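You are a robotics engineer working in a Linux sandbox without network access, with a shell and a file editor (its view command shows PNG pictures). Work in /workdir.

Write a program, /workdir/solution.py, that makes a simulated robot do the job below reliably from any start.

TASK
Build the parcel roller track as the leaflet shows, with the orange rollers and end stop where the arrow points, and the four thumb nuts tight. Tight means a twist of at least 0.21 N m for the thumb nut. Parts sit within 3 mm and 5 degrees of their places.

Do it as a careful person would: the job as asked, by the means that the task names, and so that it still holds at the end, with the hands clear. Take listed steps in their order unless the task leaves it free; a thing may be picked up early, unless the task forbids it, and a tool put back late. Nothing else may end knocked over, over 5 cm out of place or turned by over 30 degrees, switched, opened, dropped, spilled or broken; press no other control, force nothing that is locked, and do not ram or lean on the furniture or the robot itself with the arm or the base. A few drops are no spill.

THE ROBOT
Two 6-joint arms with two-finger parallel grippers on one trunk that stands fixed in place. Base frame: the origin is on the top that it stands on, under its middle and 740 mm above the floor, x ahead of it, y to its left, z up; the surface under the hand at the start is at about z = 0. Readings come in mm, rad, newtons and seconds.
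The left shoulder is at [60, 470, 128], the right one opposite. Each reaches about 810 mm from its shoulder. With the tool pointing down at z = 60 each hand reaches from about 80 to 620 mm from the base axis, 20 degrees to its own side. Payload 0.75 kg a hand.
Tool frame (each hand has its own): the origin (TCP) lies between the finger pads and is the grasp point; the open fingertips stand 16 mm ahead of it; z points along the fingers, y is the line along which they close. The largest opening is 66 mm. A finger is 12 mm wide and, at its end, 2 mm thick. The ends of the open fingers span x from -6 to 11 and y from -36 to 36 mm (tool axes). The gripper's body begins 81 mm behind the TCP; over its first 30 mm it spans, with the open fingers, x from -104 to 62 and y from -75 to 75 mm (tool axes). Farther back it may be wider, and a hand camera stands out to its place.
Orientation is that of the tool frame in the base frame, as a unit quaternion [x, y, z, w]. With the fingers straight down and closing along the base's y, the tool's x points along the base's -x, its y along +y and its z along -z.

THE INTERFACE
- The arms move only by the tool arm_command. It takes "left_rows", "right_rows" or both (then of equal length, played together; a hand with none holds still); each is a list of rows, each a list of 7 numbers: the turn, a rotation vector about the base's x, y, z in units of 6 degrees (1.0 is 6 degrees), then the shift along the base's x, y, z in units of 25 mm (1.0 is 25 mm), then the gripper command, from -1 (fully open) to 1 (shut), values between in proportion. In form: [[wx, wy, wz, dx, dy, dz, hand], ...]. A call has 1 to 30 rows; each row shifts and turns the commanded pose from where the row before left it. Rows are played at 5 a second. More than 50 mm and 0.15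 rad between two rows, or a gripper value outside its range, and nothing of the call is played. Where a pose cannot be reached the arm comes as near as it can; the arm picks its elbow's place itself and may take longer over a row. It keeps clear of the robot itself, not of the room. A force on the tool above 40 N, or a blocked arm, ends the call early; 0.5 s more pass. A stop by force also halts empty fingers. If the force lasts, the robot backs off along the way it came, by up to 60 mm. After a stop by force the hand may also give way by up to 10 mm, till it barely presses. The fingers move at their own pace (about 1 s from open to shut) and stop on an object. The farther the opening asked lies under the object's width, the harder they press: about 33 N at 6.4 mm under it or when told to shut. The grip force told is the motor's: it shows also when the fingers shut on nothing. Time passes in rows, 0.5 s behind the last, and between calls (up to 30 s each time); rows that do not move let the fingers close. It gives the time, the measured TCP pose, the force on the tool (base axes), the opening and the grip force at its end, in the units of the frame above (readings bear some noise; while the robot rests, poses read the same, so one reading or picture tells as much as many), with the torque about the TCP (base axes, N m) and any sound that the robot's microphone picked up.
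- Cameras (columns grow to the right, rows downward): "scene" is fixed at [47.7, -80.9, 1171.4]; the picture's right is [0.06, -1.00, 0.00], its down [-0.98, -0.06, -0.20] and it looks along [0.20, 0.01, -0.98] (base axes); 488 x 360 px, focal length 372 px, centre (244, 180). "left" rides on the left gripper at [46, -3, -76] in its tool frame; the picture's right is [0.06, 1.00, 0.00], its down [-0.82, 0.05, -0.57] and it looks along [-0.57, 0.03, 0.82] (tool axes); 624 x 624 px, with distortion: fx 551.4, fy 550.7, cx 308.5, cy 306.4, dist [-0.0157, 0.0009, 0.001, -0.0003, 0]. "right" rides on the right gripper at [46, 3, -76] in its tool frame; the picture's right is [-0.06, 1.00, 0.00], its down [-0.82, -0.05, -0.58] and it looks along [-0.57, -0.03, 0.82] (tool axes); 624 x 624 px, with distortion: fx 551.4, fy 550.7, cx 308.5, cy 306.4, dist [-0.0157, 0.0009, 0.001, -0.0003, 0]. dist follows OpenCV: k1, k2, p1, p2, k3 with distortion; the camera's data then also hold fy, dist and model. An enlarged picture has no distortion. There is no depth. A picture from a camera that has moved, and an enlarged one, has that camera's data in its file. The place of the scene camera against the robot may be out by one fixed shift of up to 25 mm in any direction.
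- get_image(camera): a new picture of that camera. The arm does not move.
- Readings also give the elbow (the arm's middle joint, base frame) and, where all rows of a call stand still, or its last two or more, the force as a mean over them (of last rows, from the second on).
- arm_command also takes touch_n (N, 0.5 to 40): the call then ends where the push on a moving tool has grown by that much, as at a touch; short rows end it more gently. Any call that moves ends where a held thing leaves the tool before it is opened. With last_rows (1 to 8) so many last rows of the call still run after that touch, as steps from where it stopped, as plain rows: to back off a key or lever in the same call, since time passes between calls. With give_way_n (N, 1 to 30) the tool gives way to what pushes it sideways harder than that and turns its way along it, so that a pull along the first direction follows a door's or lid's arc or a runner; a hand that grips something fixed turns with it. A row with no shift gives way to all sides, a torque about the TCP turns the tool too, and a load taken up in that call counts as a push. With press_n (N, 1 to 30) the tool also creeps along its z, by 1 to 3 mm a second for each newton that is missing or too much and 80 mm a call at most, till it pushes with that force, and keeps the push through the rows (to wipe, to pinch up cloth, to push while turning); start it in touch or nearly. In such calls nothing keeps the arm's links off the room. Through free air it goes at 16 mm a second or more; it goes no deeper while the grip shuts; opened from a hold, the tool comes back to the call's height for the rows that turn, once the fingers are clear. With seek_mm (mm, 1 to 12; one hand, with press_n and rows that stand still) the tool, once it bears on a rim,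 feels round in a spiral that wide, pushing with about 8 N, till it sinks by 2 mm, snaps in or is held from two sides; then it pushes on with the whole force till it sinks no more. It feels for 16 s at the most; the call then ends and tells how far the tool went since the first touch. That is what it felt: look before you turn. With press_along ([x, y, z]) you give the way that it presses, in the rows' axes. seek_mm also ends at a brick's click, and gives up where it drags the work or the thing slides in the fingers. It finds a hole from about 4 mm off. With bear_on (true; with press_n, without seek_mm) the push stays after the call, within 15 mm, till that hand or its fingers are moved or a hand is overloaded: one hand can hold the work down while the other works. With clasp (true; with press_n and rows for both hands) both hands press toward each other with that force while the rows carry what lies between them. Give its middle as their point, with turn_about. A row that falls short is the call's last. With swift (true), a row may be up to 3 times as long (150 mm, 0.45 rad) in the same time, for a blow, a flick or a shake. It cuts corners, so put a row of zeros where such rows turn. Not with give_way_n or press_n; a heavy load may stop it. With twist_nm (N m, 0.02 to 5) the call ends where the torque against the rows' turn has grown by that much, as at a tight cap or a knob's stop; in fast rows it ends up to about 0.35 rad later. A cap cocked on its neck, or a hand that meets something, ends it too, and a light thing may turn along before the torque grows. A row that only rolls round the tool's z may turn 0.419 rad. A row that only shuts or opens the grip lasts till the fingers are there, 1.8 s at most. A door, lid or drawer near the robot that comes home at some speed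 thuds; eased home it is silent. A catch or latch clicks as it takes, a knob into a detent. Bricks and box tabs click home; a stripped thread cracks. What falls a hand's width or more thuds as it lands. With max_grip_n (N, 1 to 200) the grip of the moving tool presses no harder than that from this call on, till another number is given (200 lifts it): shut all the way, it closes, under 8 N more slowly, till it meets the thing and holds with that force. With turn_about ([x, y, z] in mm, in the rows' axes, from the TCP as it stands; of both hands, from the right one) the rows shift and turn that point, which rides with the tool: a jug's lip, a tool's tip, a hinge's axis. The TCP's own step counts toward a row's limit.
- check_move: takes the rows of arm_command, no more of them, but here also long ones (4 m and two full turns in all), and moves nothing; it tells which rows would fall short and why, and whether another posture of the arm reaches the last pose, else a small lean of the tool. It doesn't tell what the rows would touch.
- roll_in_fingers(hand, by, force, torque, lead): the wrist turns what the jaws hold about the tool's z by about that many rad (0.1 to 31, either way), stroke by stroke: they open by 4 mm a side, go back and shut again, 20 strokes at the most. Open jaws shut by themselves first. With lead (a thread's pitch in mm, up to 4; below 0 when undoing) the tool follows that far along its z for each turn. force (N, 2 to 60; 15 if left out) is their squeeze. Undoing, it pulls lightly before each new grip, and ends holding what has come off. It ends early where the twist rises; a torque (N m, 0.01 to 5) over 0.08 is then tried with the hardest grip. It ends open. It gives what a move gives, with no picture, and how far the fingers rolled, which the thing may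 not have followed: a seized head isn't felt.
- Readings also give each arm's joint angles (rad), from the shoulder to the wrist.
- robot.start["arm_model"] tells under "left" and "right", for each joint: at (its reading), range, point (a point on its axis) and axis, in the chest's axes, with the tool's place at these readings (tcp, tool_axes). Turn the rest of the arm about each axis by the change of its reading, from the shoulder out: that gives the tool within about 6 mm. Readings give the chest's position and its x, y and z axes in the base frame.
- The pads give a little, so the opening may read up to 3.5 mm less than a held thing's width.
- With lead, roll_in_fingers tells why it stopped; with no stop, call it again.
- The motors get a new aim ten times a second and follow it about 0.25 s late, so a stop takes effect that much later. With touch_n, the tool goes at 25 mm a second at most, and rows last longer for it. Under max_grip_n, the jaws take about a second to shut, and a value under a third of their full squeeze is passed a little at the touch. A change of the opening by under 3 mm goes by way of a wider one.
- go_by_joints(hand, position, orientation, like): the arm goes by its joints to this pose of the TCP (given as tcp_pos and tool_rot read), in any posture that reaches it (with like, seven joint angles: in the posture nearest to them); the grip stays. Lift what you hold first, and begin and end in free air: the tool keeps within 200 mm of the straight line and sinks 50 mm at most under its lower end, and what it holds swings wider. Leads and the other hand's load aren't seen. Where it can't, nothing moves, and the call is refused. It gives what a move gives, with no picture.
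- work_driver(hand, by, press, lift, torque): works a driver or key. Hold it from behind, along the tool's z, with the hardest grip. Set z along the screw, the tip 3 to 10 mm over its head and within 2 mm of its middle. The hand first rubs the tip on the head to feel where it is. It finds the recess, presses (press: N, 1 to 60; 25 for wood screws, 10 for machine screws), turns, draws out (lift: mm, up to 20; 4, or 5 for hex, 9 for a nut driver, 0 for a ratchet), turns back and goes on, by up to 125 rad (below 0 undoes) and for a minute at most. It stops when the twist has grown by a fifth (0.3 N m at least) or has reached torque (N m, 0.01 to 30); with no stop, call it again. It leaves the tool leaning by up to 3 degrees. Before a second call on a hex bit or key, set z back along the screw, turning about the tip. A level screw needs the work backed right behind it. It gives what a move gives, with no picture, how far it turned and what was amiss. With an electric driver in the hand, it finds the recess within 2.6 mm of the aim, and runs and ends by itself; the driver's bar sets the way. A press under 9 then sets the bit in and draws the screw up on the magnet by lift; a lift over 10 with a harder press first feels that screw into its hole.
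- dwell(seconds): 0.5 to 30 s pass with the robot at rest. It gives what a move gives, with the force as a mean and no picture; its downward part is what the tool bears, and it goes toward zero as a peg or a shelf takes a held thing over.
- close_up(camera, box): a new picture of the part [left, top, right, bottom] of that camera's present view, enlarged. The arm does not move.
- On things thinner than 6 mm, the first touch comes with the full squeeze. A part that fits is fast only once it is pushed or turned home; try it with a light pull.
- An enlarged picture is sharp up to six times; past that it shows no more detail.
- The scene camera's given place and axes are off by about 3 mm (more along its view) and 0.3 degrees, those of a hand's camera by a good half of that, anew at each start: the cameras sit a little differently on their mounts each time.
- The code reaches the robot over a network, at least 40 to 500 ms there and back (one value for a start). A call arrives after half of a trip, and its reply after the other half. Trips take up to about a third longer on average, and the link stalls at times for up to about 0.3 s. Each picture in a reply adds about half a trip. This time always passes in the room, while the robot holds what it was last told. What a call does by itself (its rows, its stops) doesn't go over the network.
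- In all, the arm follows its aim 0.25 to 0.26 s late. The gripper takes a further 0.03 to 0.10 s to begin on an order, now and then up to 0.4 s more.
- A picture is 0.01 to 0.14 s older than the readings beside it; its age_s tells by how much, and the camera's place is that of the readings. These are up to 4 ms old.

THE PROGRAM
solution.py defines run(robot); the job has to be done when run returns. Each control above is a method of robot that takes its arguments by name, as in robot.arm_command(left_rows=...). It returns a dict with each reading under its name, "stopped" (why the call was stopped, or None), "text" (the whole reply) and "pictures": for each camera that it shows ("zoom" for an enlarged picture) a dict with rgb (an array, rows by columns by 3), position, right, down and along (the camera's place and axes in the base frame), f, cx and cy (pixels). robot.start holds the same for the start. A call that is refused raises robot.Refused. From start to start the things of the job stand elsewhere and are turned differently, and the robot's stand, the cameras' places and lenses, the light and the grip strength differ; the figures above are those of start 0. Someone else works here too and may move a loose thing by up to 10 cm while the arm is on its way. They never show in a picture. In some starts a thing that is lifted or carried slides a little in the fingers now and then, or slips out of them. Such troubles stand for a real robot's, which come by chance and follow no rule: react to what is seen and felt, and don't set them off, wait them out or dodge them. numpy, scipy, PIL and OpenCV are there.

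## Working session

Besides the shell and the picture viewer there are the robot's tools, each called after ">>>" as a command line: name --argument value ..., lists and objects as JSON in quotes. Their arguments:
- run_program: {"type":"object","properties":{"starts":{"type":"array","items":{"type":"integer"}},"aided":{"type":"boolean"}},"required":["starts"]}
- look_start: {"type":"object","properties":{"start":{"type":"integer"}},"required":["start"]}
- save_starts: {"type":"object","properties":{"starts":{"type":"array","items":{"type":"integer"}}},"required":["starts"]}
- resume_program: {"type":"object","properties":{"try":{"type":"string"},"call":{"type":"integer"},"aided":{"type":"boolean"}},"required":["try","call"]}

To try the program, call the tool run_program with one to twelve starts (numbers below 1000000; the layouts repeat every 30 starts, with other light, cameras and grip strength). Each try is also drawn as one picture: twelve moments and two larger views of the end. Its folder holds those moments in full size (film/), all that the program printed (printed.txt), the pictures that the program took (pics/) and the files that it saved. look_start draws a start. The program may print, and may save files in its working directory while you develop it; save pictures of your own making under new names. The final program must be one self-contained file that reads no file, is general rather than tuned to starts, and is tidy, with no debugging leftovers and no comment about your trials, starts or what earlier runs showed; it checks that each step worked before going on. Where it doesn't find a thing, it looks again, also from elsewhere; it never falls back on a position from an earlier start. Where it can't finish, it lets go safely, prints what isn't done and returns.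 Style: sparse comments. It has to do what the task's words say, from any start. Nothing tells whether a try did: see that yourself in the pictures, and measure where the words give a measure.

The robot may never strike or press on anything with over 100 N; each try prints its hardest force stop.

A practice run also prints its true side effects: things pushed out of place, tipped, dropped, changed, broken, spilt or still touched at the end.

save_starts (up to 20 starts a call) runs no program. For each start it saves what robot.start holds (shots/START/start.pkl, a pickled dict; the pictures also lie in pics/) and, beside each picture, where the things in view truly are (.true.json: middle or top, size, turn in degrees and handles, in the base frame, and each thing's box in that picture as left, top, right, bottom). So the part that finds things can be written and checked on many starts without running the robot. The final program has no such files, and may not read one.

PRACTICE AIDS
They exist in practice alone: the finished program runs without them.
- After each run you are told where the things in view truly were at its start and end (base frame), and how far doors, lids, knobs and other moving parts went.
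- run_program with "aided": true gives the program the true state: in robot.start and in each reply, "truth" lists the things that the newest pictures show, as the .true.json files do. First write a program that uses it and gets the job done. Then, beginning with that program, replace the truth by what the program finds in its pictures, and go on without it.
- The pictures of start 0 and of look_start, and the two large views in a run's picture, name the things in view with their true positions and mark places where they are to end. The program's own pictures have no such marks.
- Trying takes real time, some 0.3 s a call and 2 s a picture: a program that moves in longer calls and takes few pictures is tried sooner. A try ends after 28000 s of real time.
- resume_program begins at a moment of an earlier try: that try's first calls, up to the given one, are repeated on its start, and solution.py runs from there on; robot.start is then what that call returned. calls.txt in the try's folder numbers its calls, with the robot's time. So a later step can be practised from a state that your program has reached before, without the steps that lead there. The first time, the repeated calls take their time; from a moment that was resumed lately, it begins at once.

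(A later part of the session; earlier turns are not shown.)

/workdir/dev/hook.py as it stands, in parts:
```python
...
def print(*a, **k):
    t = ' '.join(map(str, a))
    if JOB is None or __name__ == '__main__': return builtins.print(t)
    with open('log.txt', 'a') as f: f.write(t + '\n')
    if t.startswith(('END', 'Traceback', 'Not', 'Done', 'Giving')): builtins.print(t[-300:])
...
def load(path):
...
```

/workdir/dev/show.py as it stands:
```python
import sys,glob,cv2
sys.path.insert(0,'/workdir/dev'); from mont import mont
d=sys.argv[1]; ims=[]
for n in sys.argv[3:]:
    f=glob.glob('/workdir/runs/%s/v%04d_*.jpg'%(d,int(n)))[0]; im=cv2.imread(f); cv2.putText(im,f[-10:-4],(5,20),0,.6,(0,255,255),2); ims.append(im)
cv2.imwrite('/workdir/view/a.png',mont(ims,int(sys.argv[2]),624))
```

```bash
cd /workdir && sed -n 330,350p runs/030_start19/log.txt | cut -c1-260; python3 dev/show.py 030_start19 3 411 414 420 429 430 478; cat src/d_arm.py
```

```text
      g398 z59.3 e[0.38 0.64 2.96] r[ 0.2  -0.08  0.01] f[ 2.  5. -1.]
      g399 z59.3 e[ 0.33 -0.18 -0.32] r[ 0.04 -0.08  0.  ] f[-1. -1.  1.]
      g400 z49.8 e[-0.62 -0.44 -3.16] r[-0.26  0.28 -0.13] f[-2. -5. -0.]
   v401 l sh0.74 bed(283.6 131.9 -84.84) orange 97:0.58 slid[-0.74  0.07  0.33  0.14 -0.12 -0.29] sd[0.27 0.2  0.23 0.06 0.18 0.12] low:ste0.43
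   v402 r sh0.86 bed(283.6 131.9 -84.84) orange 121:0.95 slid[-0.74  0.07  0.33  0.14 -0.12 -0.29] sd[0.27 0.2  0.23 0.06 0.18 0.12] low:
      g403 z44.2 e[0.31 0.69 1.85] r[ 0.09 -0.   -0.02] f[ 3.  6. -1.]
      g404 z41.5 e[ 0.3  -0.46  0.33] r[-0.07 -0.05 -0.13] f[-0. -0.  1.]
      g406 z72.9 e[0.15 0.16 0.14] r[ 0.07 -0.06  0.01] f[ 0.  0. -2.]
   v408 r sh0.80 bed(283.6 131.7 -84.79) orange 123:0.91 off[-0.12  0.48 -0.08 -0.    0.01  0.1 ] low:ste0.00
== bar call 408 t 729 lost []
  pick bar right at [ 379. -169.] cost 6.7 tilt 20 -> [  0. -60.  41.]
      g412 z79.0 e[-0.09  0.12 -0.32] r[-0.03 -0.06  0.09] f[-1.  0.  3.]
   v413 r sh0.47 bed(283.6 131.7 -84.78) bar 122:0.49 low:bar0.49
   acquire bar False [ 379. -168.   -0.]
      g415 z42.0 e[ 1.2   0.34 -0.61] r[ 0.03 -0.1  -0.33] f[0. 1. 1.]
   v416 r sh0.52 bed(283.6 131.7 -84.78) bar 147:0.63 low:
      g417 z28.0 e[-0.55 -0.11  0.54] r[ 0.11  0.15 -0.09] f[0. 1. 2.]
      g418 z22.0 e[-0.12 -0.19  0.09] r[-0.3   0.14  0.22] f[ 1. -0.  2.]
      g420 z86.9 e[-1.3   0.21 -2.37] r[-0.13  0.16 -0.07] f[ 0. -0. -3.]
   v421 r sh0.56 bed(283.6 131.7 -84.78) bar 127:0.67 slid[-0.24  0.09 -0.24  0.15  0.07 -0.1 ] sd[1.18 0.4  0.75 0.36 0.25 0.13] low:
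      g426 z116.4 e[-1.29 -0.01  0.08] r[-0.16 -0.02  0.24] f[ 3. 10. -1.]


# ---------------------------------------------------------------- the arms

JOINTS = [0, 1, 3, 4, 5, 6]
# What is learnt about an arm, in groups of six: its joints' zeros, its foot, its sag, its camera's mount, and the rest.
ZERO, BASE, SAG, MOUNT, REST = (slice(6 * i, 6 * i + 6) for i in range(5))
ARM_DOUBT = np.r_[.03, .02, .025, .06, .05, .05, 2, 2, 2, .005, .005, .005, 0, .0006, .003, .008, .008, 0,
                  1.5, 1.5, 1.5, .004, .004, .004, .3, .3, .3, .001, .001, .001]
WEIGHTS = np.array([1., .9, .9]) * 9.81e-3


def finger_points():
    z = 16 - np.array([0, 3, 7, 11, 16, 22, 29, 37, 46, 56, 70, 85])
    x0, x1, y0, y1 = (np.interp(-z, -FINGER[:, 0], FINGER[:, i]) for i in range(1, 5))
    rim = [np.c_[x0 + (x1 - x0) * t, y, z] for y, n in ((y0, 3), (y1, 5)) for t in np.linspace(0, 1, n)]
    return np.vstack(rim)


FINGER_POINTS = finger_points()
PALM_BALLS = np.array([[0, y, -108, 35] for y in (-56, -19, 19, 56)] + [
    [-55, 0, -113, 35], [-96, 0, -113, 37], [46, 0, -80, 19], [0, 0, -155, 48], [0, 0, -205, 50]], float)


class Arm:
    def __init__(self, name, start):
        self.name, self.side = name, 1 if name == 'left' else -1
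        model = start['arm_model'][name]
        point = np.array(model['point'], float)
        self.shoulder = point[1] + np.round(start['chest position'])
        self.lengths = norm(point[3] - point[1]), norm(point[5] - point[3]), norm(model['tcp'] - point[5])
        self.bend = model['at'][3] - np.arccos(unit(point[3] - point[1]) @ unit(point[5] - point[3]))
        self.sign = np.where([1, 0, 0, 1, 0, 1], np.round(model['axis'][0][2]), 1)
        self.limits = np.array(model['range'])[JOINTS].T + [[.06], [-.06]]
        self.limits[0, [2, 3, 4]] = self.bend + .48, -1.6, .3
        self.limits[1, 3] = 1.6
        self.x = np.zeros(30)
        self.read(start)
        self.mount = inv(self.frames(self.a)[-1]) @ View(name, start['pictures'][name]).given
        self.squeeze, self.held, self.last_seen = -1., None, self.a
        self.drive = Drive(self)

    def read(self, reply):
        """Joint angles that fit both the joint readings and the finer reading of the TCP."""
        a = np.array(reply[self.name + '_joint angles'])[JOINTS] * self.sign
        F = self.frames(a)
        T = pose(reply[self.name + '_tcp_pos'], Rotation.from_quat(reply[self.name + '_tool_rot']).as_matrix())
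        w = 1 / np.array([.1, .1, .1, .001, .001, .001])
        J = inv(adjoint(F[-1])) @ self.twists(F) * w[:, None]
        self.a = a + np.linalg.solve(J.T @ J + np.eye(6) / .0007 ** 2, J.T @ (w * log6(inv(F[-1]) @ T)))
        self.width = reply[self.name + '_grip_width']
        self.twist = -np.array(reply[self.name + '_moment']) @ T[:3, 2]

    def frames(self, a):
        """The frames after the six joints, and the tool's, as the robot reckons them."""
        a = np.moveaxis(np.asarray(a), -1, 0)
        steps = [turn('y', a[1] + self.bend), shift(z=self.lengths[0]) @ turn('y', a[2] - self.bend),
                 shift(z=self.lengths[1]) @ turn('z', a[3]), turn('y', a[4]), turn('z', a[5]), shift(z=self.lengths[2])]
        F = [pose(self.shoulder) @ turn('z', a[0])]
        for step in steps:
            F.append(F[-1] @ step)
        return F

    def twists(self, F):
        axes = np.array([T[:3, i] for T, i in zip(F, (2, 1, 1, 2, 1, 2))])
        return np.c_[np.cross([T[:3, 3] for T in F[:6]], axes), axes].T

    def angles(self, T):
        upper, fore, hand = self.lengths
        w = T[..., :3, 3] - hand * T[..., :3, 2] - self.shoulder
        swing = np.arctan2(w[..., 1], w[..., 0])
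        elbow = np.arccos(np.clip(((w * w).sum(-1) - upper ** 2 - fore ** 2) / (2 * upper * fore), -1, np.cos(.36)))
        lean = np.arctan2(norm(w[..., :2]), w[..., 2]) - np.arctan2(fore * np.sin(elbow), upper + fore * np.cos(elbow))
        M = turn('y', -lean - elbow) @ turn('z', -swing) @ T
        return np.stack([swing, lean - self.bend, elbow + self.bend, np.arctan2(M[..., 1, 2], M[..., 0, 2]),
                         np.arccos(np.clip(M[..., 2, 2], -1, 1)), np.arctan2(M[..., 2, 1], -M[..., 2, 0])], -1)

    def loads(self, a):
        """Roughly, gravity's torque on each joint."""
        F = self.frames(a)
        p = [T[..., :3, 3] for T in F]
        masses = np.stack([(p[1] + p[2]) / 2, (p[2] + p[3]) / 2, .6 * p[3] + .4 * p[6]], -2)
        torque = []
        for i, (axis, first) in enumerate(zip((2, 1, 1, 2, 1, 2), (0, 0, 1, 2, 2, 2))):
            r = WEIGHTS[first:] @ (masses[..., first:, :] - p[i][..., None, :])
            torque.append(r[..., 0] * F[i][..., 1, axis] - r[..., 1] * F[i][..., 0, axis])
        return np.stack(torque, -1)

    def base(self):
        return pose(self.shoulder) @ exp6(self.x[BASE]) @ pose(-self.shoulder)

    def true_frames(self, a):
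        B = self.base()
        F = [B @ T for T in self.frames(a + self.x[ZERO] + self.x[SAG] * self.loads(a))]
        return F[:-1] + [F[-1] @ exp6(self.x[REST])]

    def tool(self, a=None):
        """Where the tool truly is at these readings."""
        return self.true_frames(self.a if a is None else a)[-1]

    def solve(self, T):
        """The readings at which the tool is truly at T."""
        a = self.angles(inv(self.base()) @ T @ inv(exp6(self.x[REST]))) - self.x[ZERO]
        return a - self.x[SAG] * self.loads(a)

    def aside(self, swing, radius, height):
        """A posture with the hand high up, swung out to the arm's own side."""
        return self.angles(pose(self.shoulder * [1, 1, 0]) @ turn('z', self.side * swing) @ shift(radius, 0, height) @ DOWN)

    def room(self, a):
        """How far the joints are from their limits."""
        return np.minimum(a - self.limits[0], self.limits[1] - a).min(-1)

    def bodies(self, a=None):
        F = self.true_frames(self.a if a is None else a)
        fingers = [(FINGERS[s], F[6] @ shift(y=s * self.width / 2)) for s in FINGERS]
        return fingers + [(PALM, F[6]), (LINK, F[1]), (LINK, F[2]), (FOOT, pose(self.shoulder * [1, 1, 0]))]

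    def balls(self, a):
        """Centres and radii of balls that cover the arm down to the palm."""
        F = self.true_frames(a)
        along = np.outer([0, 75, 150, 225], [0, 0, 1])
        centres = np.concatenate([apply(F[6], PALM_BALLS[:, :3]), apply(F[2], along), apply(F[1], along[3:])], -2)
        return centres, np.r_[PALM_BALLS[:, 3], 66, 46, 46, 46, 46]


# For each joint: its sag for each N m of load, and how far it trails through friction at no load and for each N m.
DROOP = np.array([0, 2.55, 2.15, 10, 3.2, 0]) / 1000
FRICTION = np.array([[2.5, 3.2, 7.3, 2.3, 2.9, 2.7], [0, 1.45, 0, 5, 5, 0]]) / 1000


class Drive:
    """A Kalman filter over where an arm's command stands, a drifting offset of each joint, and each joint's friction."""

    def __init__(self, arm):
        self.arm, self.offset, self.scale = arm, np.zeros(6), np.ones(6)
        self.P = np.diag(np.r_[np.zeros(6), np.full(6, .002), np.full(6, .25)] ** 2)
        self.resume()

    def friction(self, a):
        return FRICTION[0] + FRICTION[1] * abs(self.arm.loads(a))

    def aim(self, a, sliding):
        """The command that brings joints which slide that way to a."""
        return self.arm.frames(a - DROOP * self.arm.loads(a) - self.offset + self.scale * self.friction(a) * sliding)[-1]

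    def jacobian(self):
        F = self.arm.frames(self.arm.a)
        return inv(adjoint(F[-1]) @ block_diag(F[-1][:3, :3].T, np.eye(3))) @ self.arm.twists(F)

    def resume(self):
        """After a stop, the command is one that holds the arm where it is."""
        self.command = self.aim(self.arm.a, 0)
        A = self.jacobian() * self.friction(self.arm.a) * .7
        self.P[:6] = self.P[:, :6] = 0
        self.P[:6, :6] = A @ A.T

    def learn(self, start, goal, sliding):
        a, friction, way = self.arm.a, self.friction(goal), norm(goal - start)
        size, keep = np.sqrt(friction / .003), np.exp(-way / .15 - .05)
        error = np.clip(a - goal, -.02, .02) + (1 - keep) * self.offset
        self.offset *= keep
        self.P[6:12] *= keep
        self.P[:, 6:12] *= keep
        self.P[6:12, 6:12] += np.diag((1 - keep ** 2) * (.0023 * size) ** 2)
        k = (abs(sliding) == 1) & (((a - start) * sliding > .001) | (abs(goal - start) > .003))
        H = np.c_[inv(self.jacobian()), np.eye(6), -np.diag(friction * sliding)][k]
        gain = self.P @ H.T @ inv(H @ self.P @ H.T + np.diag((.002 * size[k]) ** 2))
        x = gain @ error[k]
        self.P -= gain @ H @ self.P
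        self.command = pose(x[:3]) @ self.command @ exp6(np.r_[0, 0, 0, x[3:6]])
        self.offset, self.scale = self.offset + x[6:12], np.clip(self.scale + x[12:], .4, 2)Traceback (most recent call last):
  File "/workdir/dev/show.py", line 5, in <module>
    f=glob.glob('/workdir/runs/%s/v%04d_*.jpg'%(d,int(n)))[0]; im=cv2.imread(f); cv2.putText(im,f[-10:-4],(5,20),0,.6,(0,255,255),2); ims.append(im)
      ~~~~~~~~~~~~~~~~~~~~~~~~~~~~~~~~~~~~~~~~~~~~~~~~~~~~^^^
IndexError: list index out of range
```

View /workdir/view/a.png

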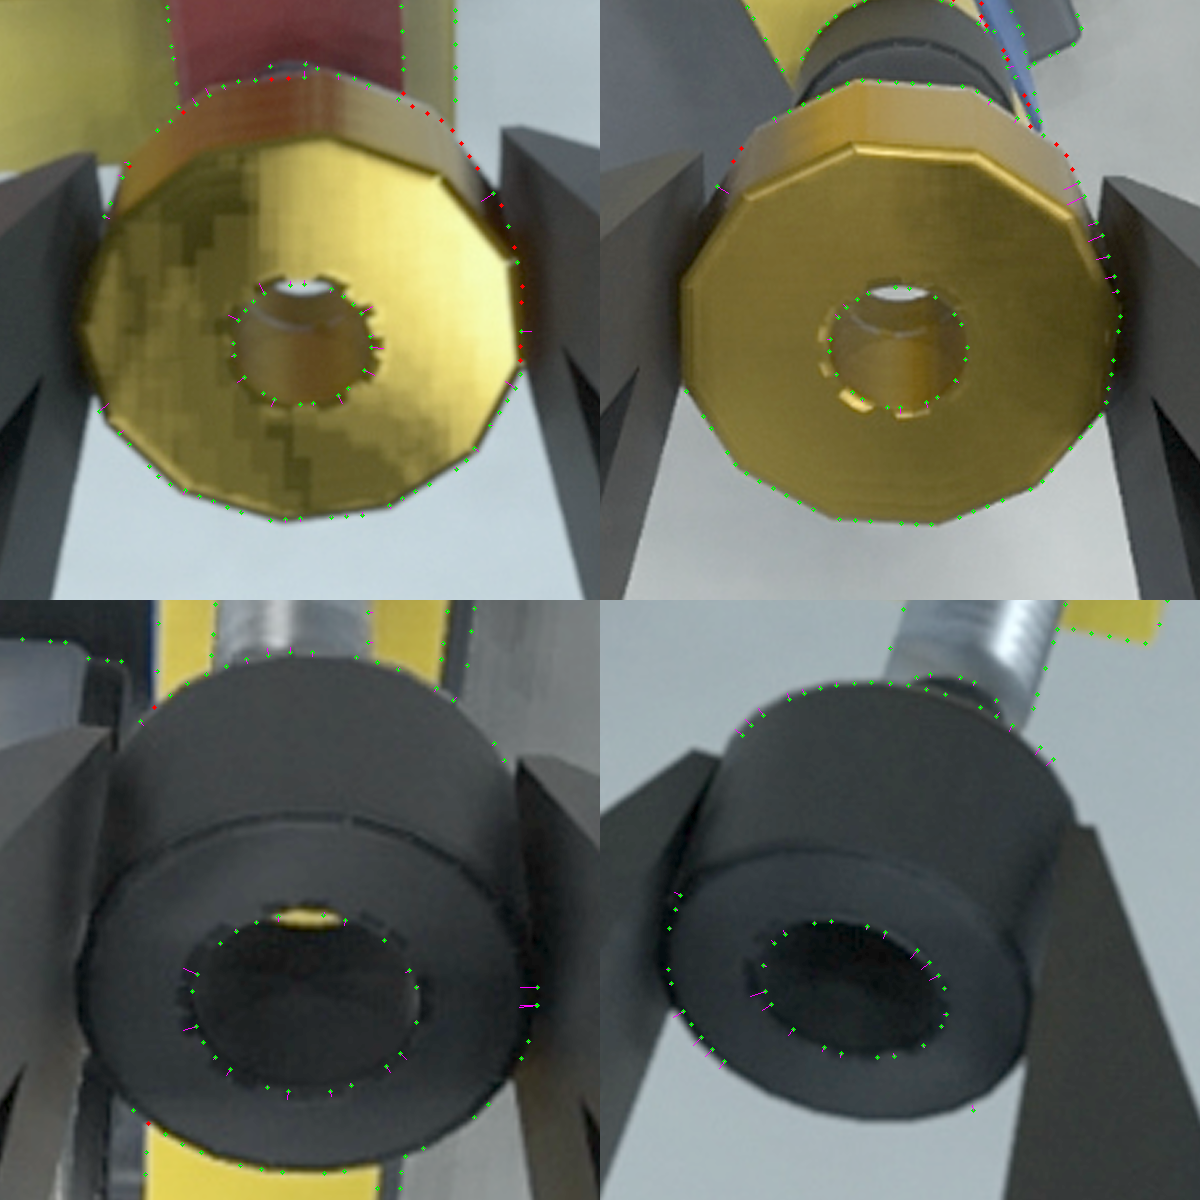

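```bash
cd /workdir && python3 dev/show.py 030_start19 3 413 416 421 429 430 478
```

```text
(no output)
```

View /workdir/view/a.png

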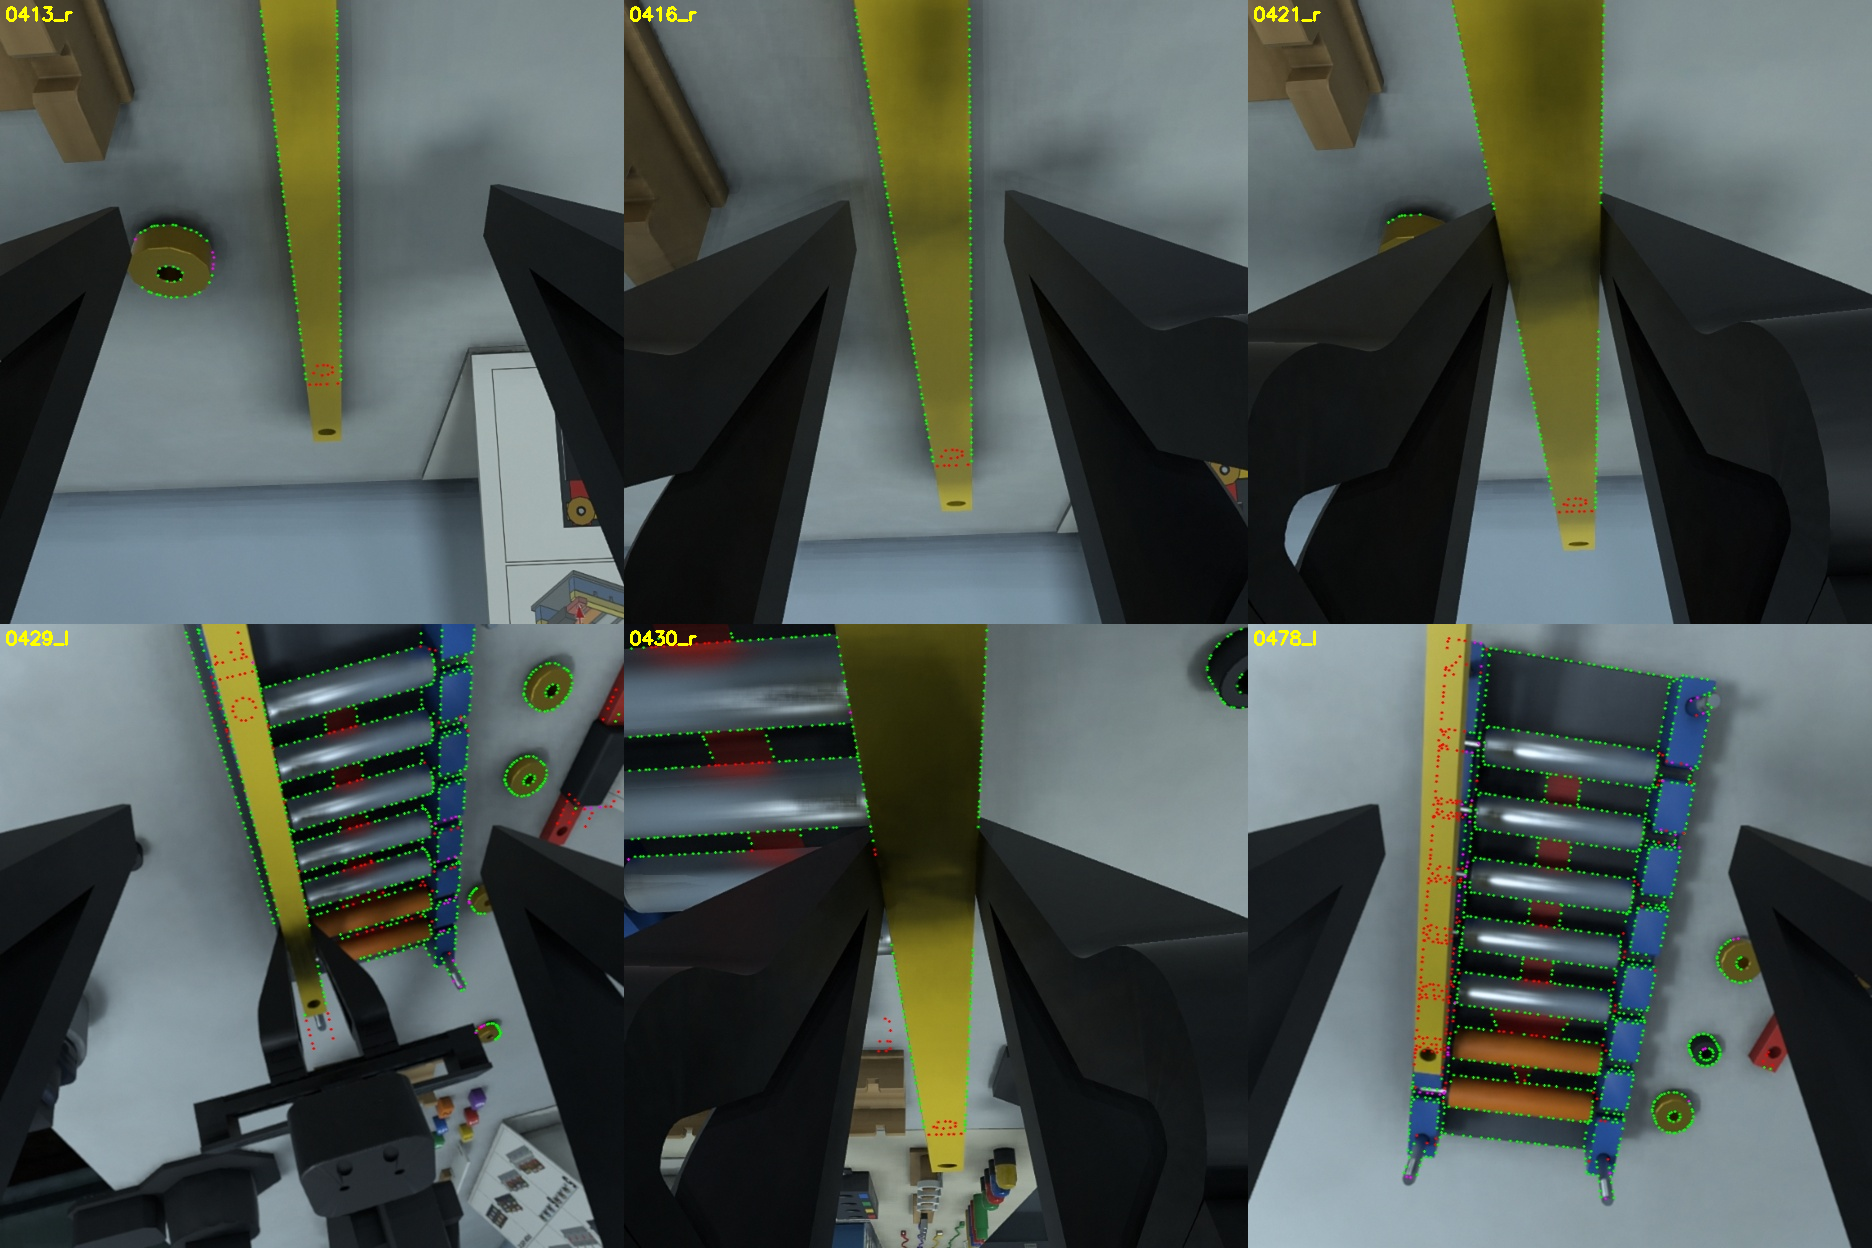

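```bash
cd /workdir && for s in 14 19 20; do echo "## $s"; grep -n -B12 -A8 "not to be seen in the fingers" runs/030_start$s/log.txt | cut -c1-200; done; ls runs/030_start18/pics | sed -n 1,200p | tr '\n' ' ' | cut -c1-1500
```

```text
## 14
91-== rail call 88 t 151 lost []
92-  pick rail right at [ 399. -230.] cost 2.8 tilt 0 -> [ 0. 60. 11.]
93-      g90 z79.0 e[-1.08  0.36  0.91] r[-0.12 -0.01  0.15] f[0. 0. 2.]
94-   v91 r sh0.74 bed(184.7 21.8 -106.37) rail 268:0.81 low:
95-      g93 z54.0 e[ 1.09  0.53 -0.73] r[ 0.16 -0.15  0.05] f[0. 1. 2.]
96-   v94 r sh0.81 bed(184.7 21.8 -106.37) rail 301:0.84 low:
97-      g95 z28.0 e[-0.57 -1.34  0.37] r[ 0.02 -0.11 -0.29] f[1. 1. 2.]
98-      g96 z22.0 e[-0.51 -1.31 -0.13] r[-0.4   0.5   0.21] f[-3. -2.  1.]
99-      g97 z22.0 e[1.34 0.22 0.48] r[-0.02 -0.04 -0.15] f[ 2.  1. -1.]
100-      g98 z22.0 e[0.8  0.84 1.59] r[ 0.06 -0.13 -0.01] f[ 4.  1. -1.]
101-      g99 z22.0 e[-0.24 -1.23 -1.14] r[ 0.11 -0.04  0.13] f[1. 1. 1.]
102-      g101 z85.6 e[ 1.41 -1.24  0.37] r[-0.03 -0.18 -0.15] f[-0.  1. -3.]
103:Trying again: the notched rail is not to be seen in the fingers
104-      g105 z102.9 e[-0.3  -0.68  0.94] r[-0.16  0.08 -0.22] f[-0.  0. -2.]
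105-      g106 z117.9 e[ 0.09 -0.08  0.66] r[-0.03 -0.03  0.04] f[-0. -0. -3.]
106-      g107 z132.5 e[-0.8  -0.62  1.5 ] r[-0.03  0.01 -0.13] f[ 0.  1. -3.]
107-== rail call 107 t 181 lost ['rail']
108-   v110 r sh0.82 bed(184.6 21.8 -106.38)  low:
109-   acquire rail True [ 399. -221.    0.]
110-   v113 r sh0.83 bed(184.6 21.8 -106.38) rail 275:0.84 low:
111-  pick rail right at [ 399. -221.] cost 2.6 tilt 0 -> [ 0. 60. 11.]
## 19
47-   v38 r sh0.86 bed(282.8 132.7 -84.81)  low:
48-   v40 r sh0.78 bed(282.7 132.6 -84.81)  low:
49-   v9 s sh0.76 bed(282.8 132.6 -84.82)  low:ora0.19 ora0.28 ste0.12
50-== rail call 41 t 104 lost []
51-  pick rail right at [ 230. -110.] cost 5.9 tilt 20 -> [  0. -60.  11.]
52-      g43 z81.0 e[0.85 0.58 0.22] r[ 0.05 -0.24 -0.03] f[-0. -0.  1.]
53-   v44 r sh0.63 bed(283.2 132.2 -84.85) rail 209:0.57 low:
54-      g46 z56.0 e[-0.06 -0.37 -0.32] r[ 0.06 -0.16  0.19] f[-0.  1.  1.]
55-   v47 r sh0.74 bed(283.2 132.2 -84.85) rail 274:0.69 low:
56-      g48 z30.0 e[-0.54 -0.02 -0.35] r[0.04 0.07 0.31] f[ 0. -0.  2.]
57-      g49 z24.0 e[-0.43  0.24 -0.07] r[0.12 0.07 0.25] f[-0.  1.  2.]
58-      g51 z87.6 e[-0.68  1.27  0.61] r[0.1  0.25 0.01] f[ 0.  1. -2.]
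59:Trying again: the notched rail is not to be seen in the fingers
60-      g55 z105.5 e[-0.36  0.91  0.25] r[0.04 0.1  0.05] f[-0.  1. -2.]
61-      g56 z119.7 e[ 0.42  0.69 -0.28] r[-0.04 -0.01  0.  ] f[ 0.  1. -3.]
62-      g57 z133.5 e[-0.47 -0.14  0.32] r[0.08 0.04 0.03] f[ 1.  2. -4.]
63-== rail call 57 t 137 lost ['rail']
64-   v60 r sh0.76 bed(283.4 132.3 -84.82)  low:ora0.39 ste0.14
65-   acquire rail False [ 230. -108.    0.]
66-   v63 r sh0.67 bed(283.4 132.4 -84.82) rail 352:0.59 low:ora0.39 ste0.40
67-  pick rail right at [ 227. -115.] cost 6.0 tilt 20 -> [  0. -60.  11.]
## 20
418-== stop call 487 t 685 lost ['spacer']
419-  pick stop left at [480.  62.] cost 10.8 tilt 20 -> ('relay', array([110.,  55.]))
420-      g489 z80.0 e[ 0.22 -0.6   0.9 ] r[-0.24 -0.03  0.01] f[ 7. -5. -1.]
421-   v490 l sh0.75 bed(285.6 65.4 -87.35) stop 87:0.97 low:
422-      g492 z50.0 e[-1.39 -0.06  1.34] r[-0.19  0.12 -0.21] f[ 0. -0.  1.]
423-   v493 l sh0.70 bed(285.6 65.4 -87.35) stop 107:0.95 low:
424-      g494 z50.0 e[ 0.18  0.37 -0.29] r[0.32 0.33 0.07] f[-5.  3. -0.]
425-      g495 z29.0 e[ 0.09  0.67 -0.01] r[ 0.14 -0.12  0.19] f[-0. -1.  2.]
426-      g496 z23.0 e[-0.54  1.16 -1.46] r[0.33 0.16 0.02] f[-2.  1.  0.]
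427-      g497 z23.0 e[ 2.95 -1.85  3.91] r[-0.29 -0.62  0.02] f[ 1. -1. -3.]
428-      g498 z23.0 e[0.08 0.36 0.01] r[0.06 0.03 0.09] f[ 5. -4. -1.]
429-      g500 z86.1 e[ 2.34 -0.81  0.02] r[-0.01 -0.15  0.42] f[ 2. -1. -2.]
430:Trying again: the end stop is not to be seen in the fingers
431-      g504 z104.8 e[-0.87  0.41  3.88] r[-0.3  -0.39 -0.18] f[-0. -1. -2.]
432-      g505 z122.7 e[-1.12  1.17  3.49] r[-0.09 -0.19 -0.07] f[ 0. -0. -2.]
433-== stop call 505 t 712 lost ['stop', 'spacer']
434-   v508 l sh0.71 bed(285.6 65.4 -87.36)  low:bed0.31
435-   acquire stop True [483.  65.  -0.]
436-   v511 l sh0.84 bed(285.6 65.4 -87.36) stop 98:0.98 low:
437-  pick stop left at [483.  65.] cost 10.9 tilt 20 -> ('relay', array([110.,  55.]))
438-      g513 z80.0 e[-0.04  0.25  2.61] r[-0.3  -0.14  0.04] f[ 7. -4. -0.]
000_left.json 000_left.png 000_right.json 000_right.png 000_scene.json 000_scene.png 004_zoom.json 004_zoom.png 005_zoom.json 005_zoom.png 006_zoom.json 006_zoom.png 007_zoom.json 007_zoom.png 008_zoom.json 008_zoom.png 009_zoom.json 009_zoom.png 010_zoom.json 010_zoom.png 011_zoom.json 011_zoom.png 012_zoom.json 012_zoom.png 013_scene.json 013_scene.png 017_left.json 017_left.png 020_left.json 020_left.png 022_left.json 022_left.png 025_left.json 025_left.png 027_left.json 027_left.png 030_left.json 030_left.png 032_left.json 032_left.png 038_right.json 038_right.png 041_right.json 041_right.png 043_right.json 043_right.png 046_right.json 046_right.png 048_right.json 048_right.png 051_right.json 051_right.png 053_right.json 053_right.png 059_right.json 059_right.png 062_right.json 062_right.png 068_right.json 068_right.png 078_left.json 078_left.png 079_right.json 079_right.png 085_left.json 085_left.png 086_right.json 086_right.png 090_left.json 090_left.png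 091_right.json 091_right.png 105_right.json 105_right.png 111_left.json 111_left.png 114_left.json 114_left.png 120_left.json 120_left.png 129_left.json 129_left.png 133_left.json 133_left.png 136_left.json 136_left.png 140_left.json 140_left.png 143_zoom.json 143_zoom.png 144_zoom.json 144_zoom.png 146_zoom.json 146_zoom.png 147_zoom.json 147_zoom.png 148_zoom.json 148_zoom.png 149_zoom.json 149_zoom.png 150_zoom.json 150_zoom.png 151_zoom.json 151_zoom.png 152_zoom.json 152_zoom.png 153_scene.json 153_scene.png 156_ri
```

```bash
cd /workdir && sed -n 94,106p runs/030_start18/calls.txt; python3 - <<'E'
import cv2,numpy as np,glob
ims=[]
for s,n in ((18,99),(14,102),(19,52),(20,501),(15,73)):
    f=glob.glob('runs/030_start%d/v%04d_*.jpg'%(s,n))
    print(f)
    if f:
        im=cv2.imread(f[0]); cv2.putText(im,'%d %d'%(s,n),(5,20),0,.6,(0,255,255),2); ims.append(im)
fs=sorted(glob.glob('runs/030_start18/pics/1[01]*.png')); print(fs)
for f in fs[:6-len(ims)]: ims.append(cv2.resize(cv2.imread(f),(624,624)))
while len(ims)<6: ims.append(np.zeros_like(ims[0]))
cv2.imwrite('view/a.png',np.vstack([np.hstack(ims[:3]),np.hstack(ims[3:6])]))
E
```

```text
94 176.3 s get_image
95 178.8 s arm_command
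96 179.9 s arm_command
97 181.1 s arm_command
98 183.1 s arm_command
99 183.3 s get_image
100 190.1 s arm_command
101 191.2 s arm_command
102 192.8 s arm_command
103 194.4 s arm_command
104 196.0 s arm_command
105 197.4 s arm_command
106 199.6 s arm_command
[]
[]
[]
[]
[]
['runs/030_start18/pics/105_right.png', 'runs/030_start18/pics/111_left.png', 'runs/030_start18/pics/114_left.png']
```

View /workdir/view/a.png

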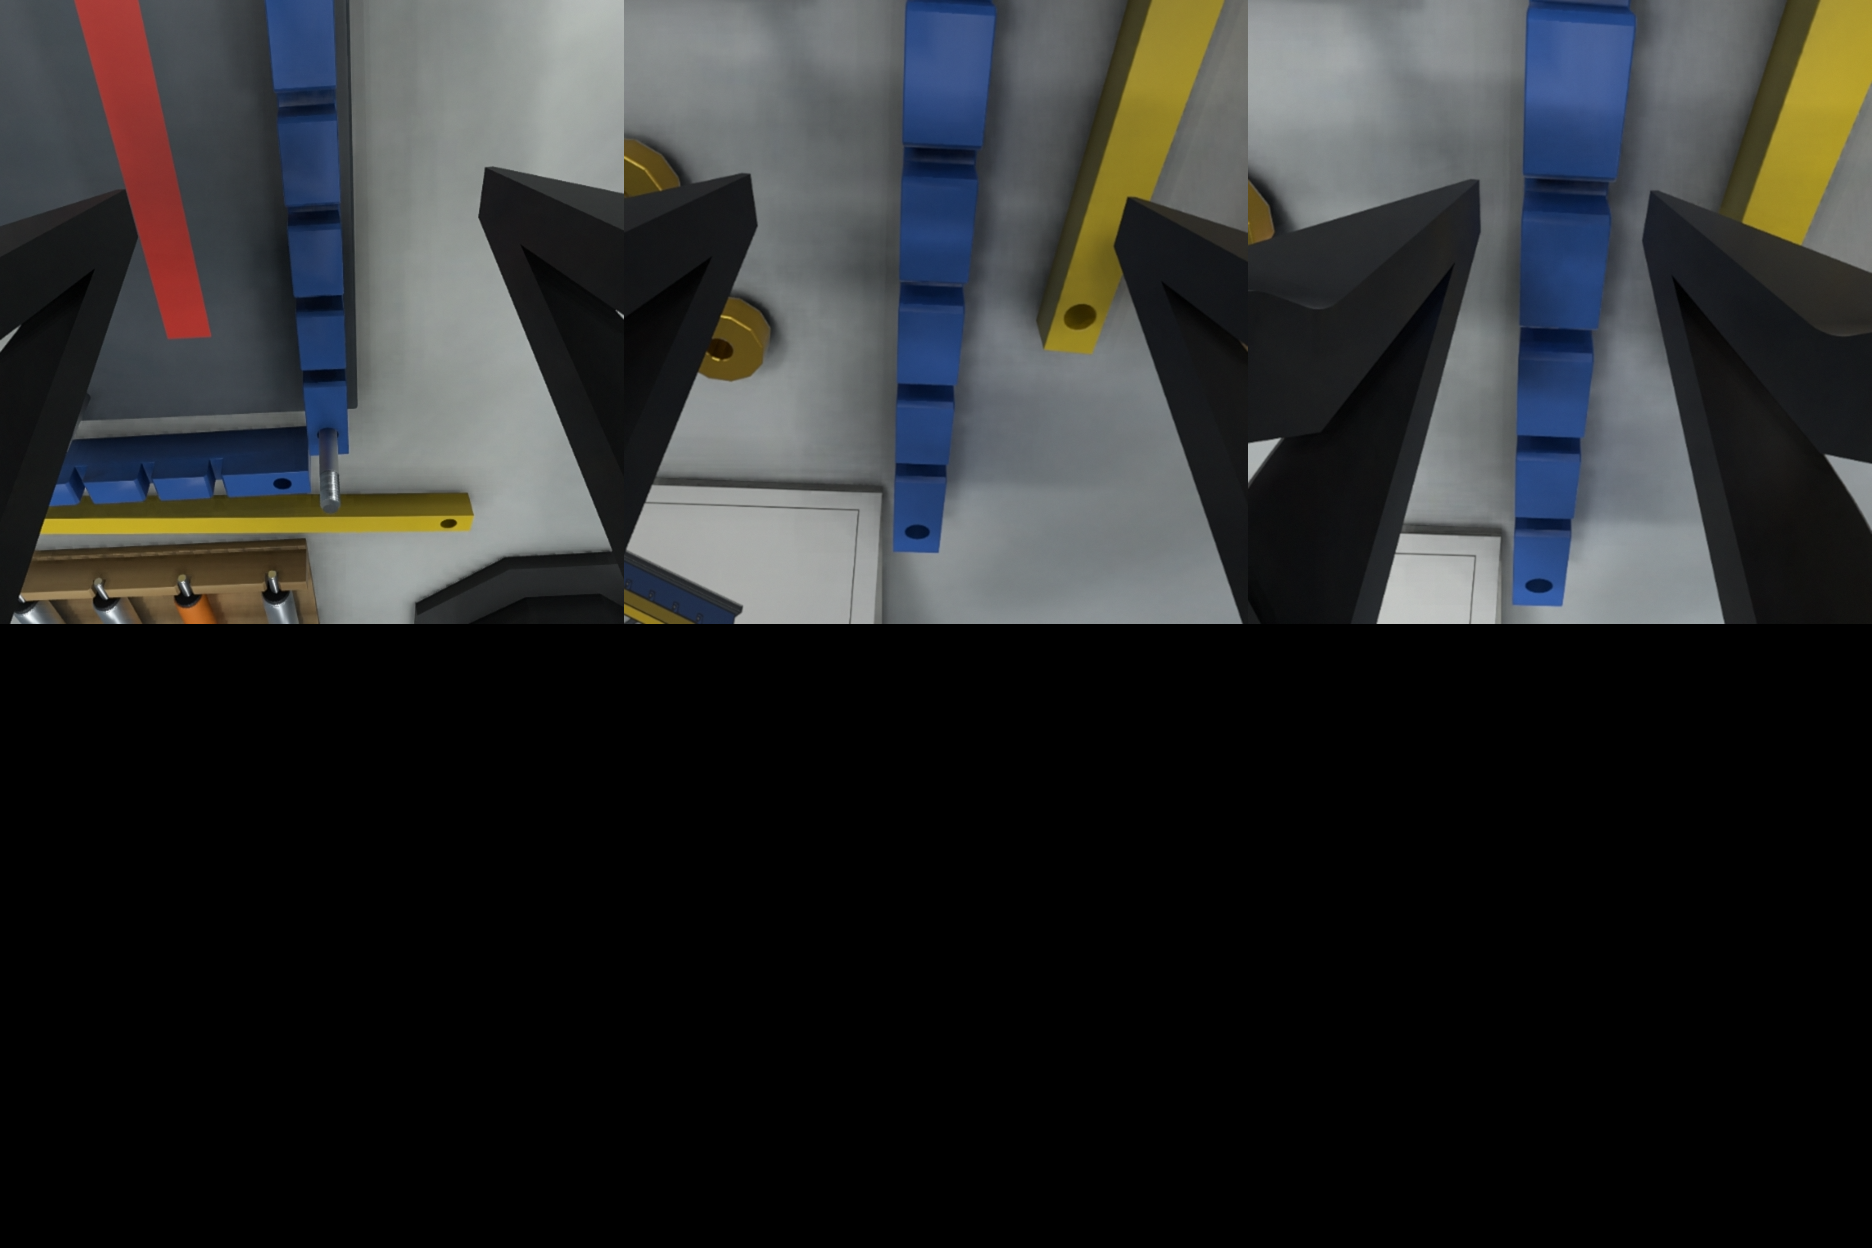

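```bash
cd /workdir && python3 - <<'E'
import cv2,numpy as np,glob,pickle
ims=[]
for s,n in ((18,99),(14,102),(19,52),(20,501),(15,73),(18,107)):
    d=pickle.load(open('runs/030_start%d/snap/%04d.pkl'%(s,n),'rb'))
    im=cv2.imdecode(d['jpg'],1)[:,:,::-1].copy(); print(s,n,[round(a[2],1) for a in d['arms']])
    cv2.putText(im,'%d %d'%(s,n),(5,20),0,.6,(0,255,255),2); ims.append(im)
cv2.imwrite('view/a.png',np.vstack([np.hstack(ims[:3]),np.hstack(ims[3:6])]))
E
```

```text
18 99 [0.2, 65.9]
14 102 [65.8, 5.5]
19 52 [66.1, 0.0]
20 501 [0.0, 65.8]
15 73 [65.9, 0.2]
18 107 [65.9, 65.9]
```

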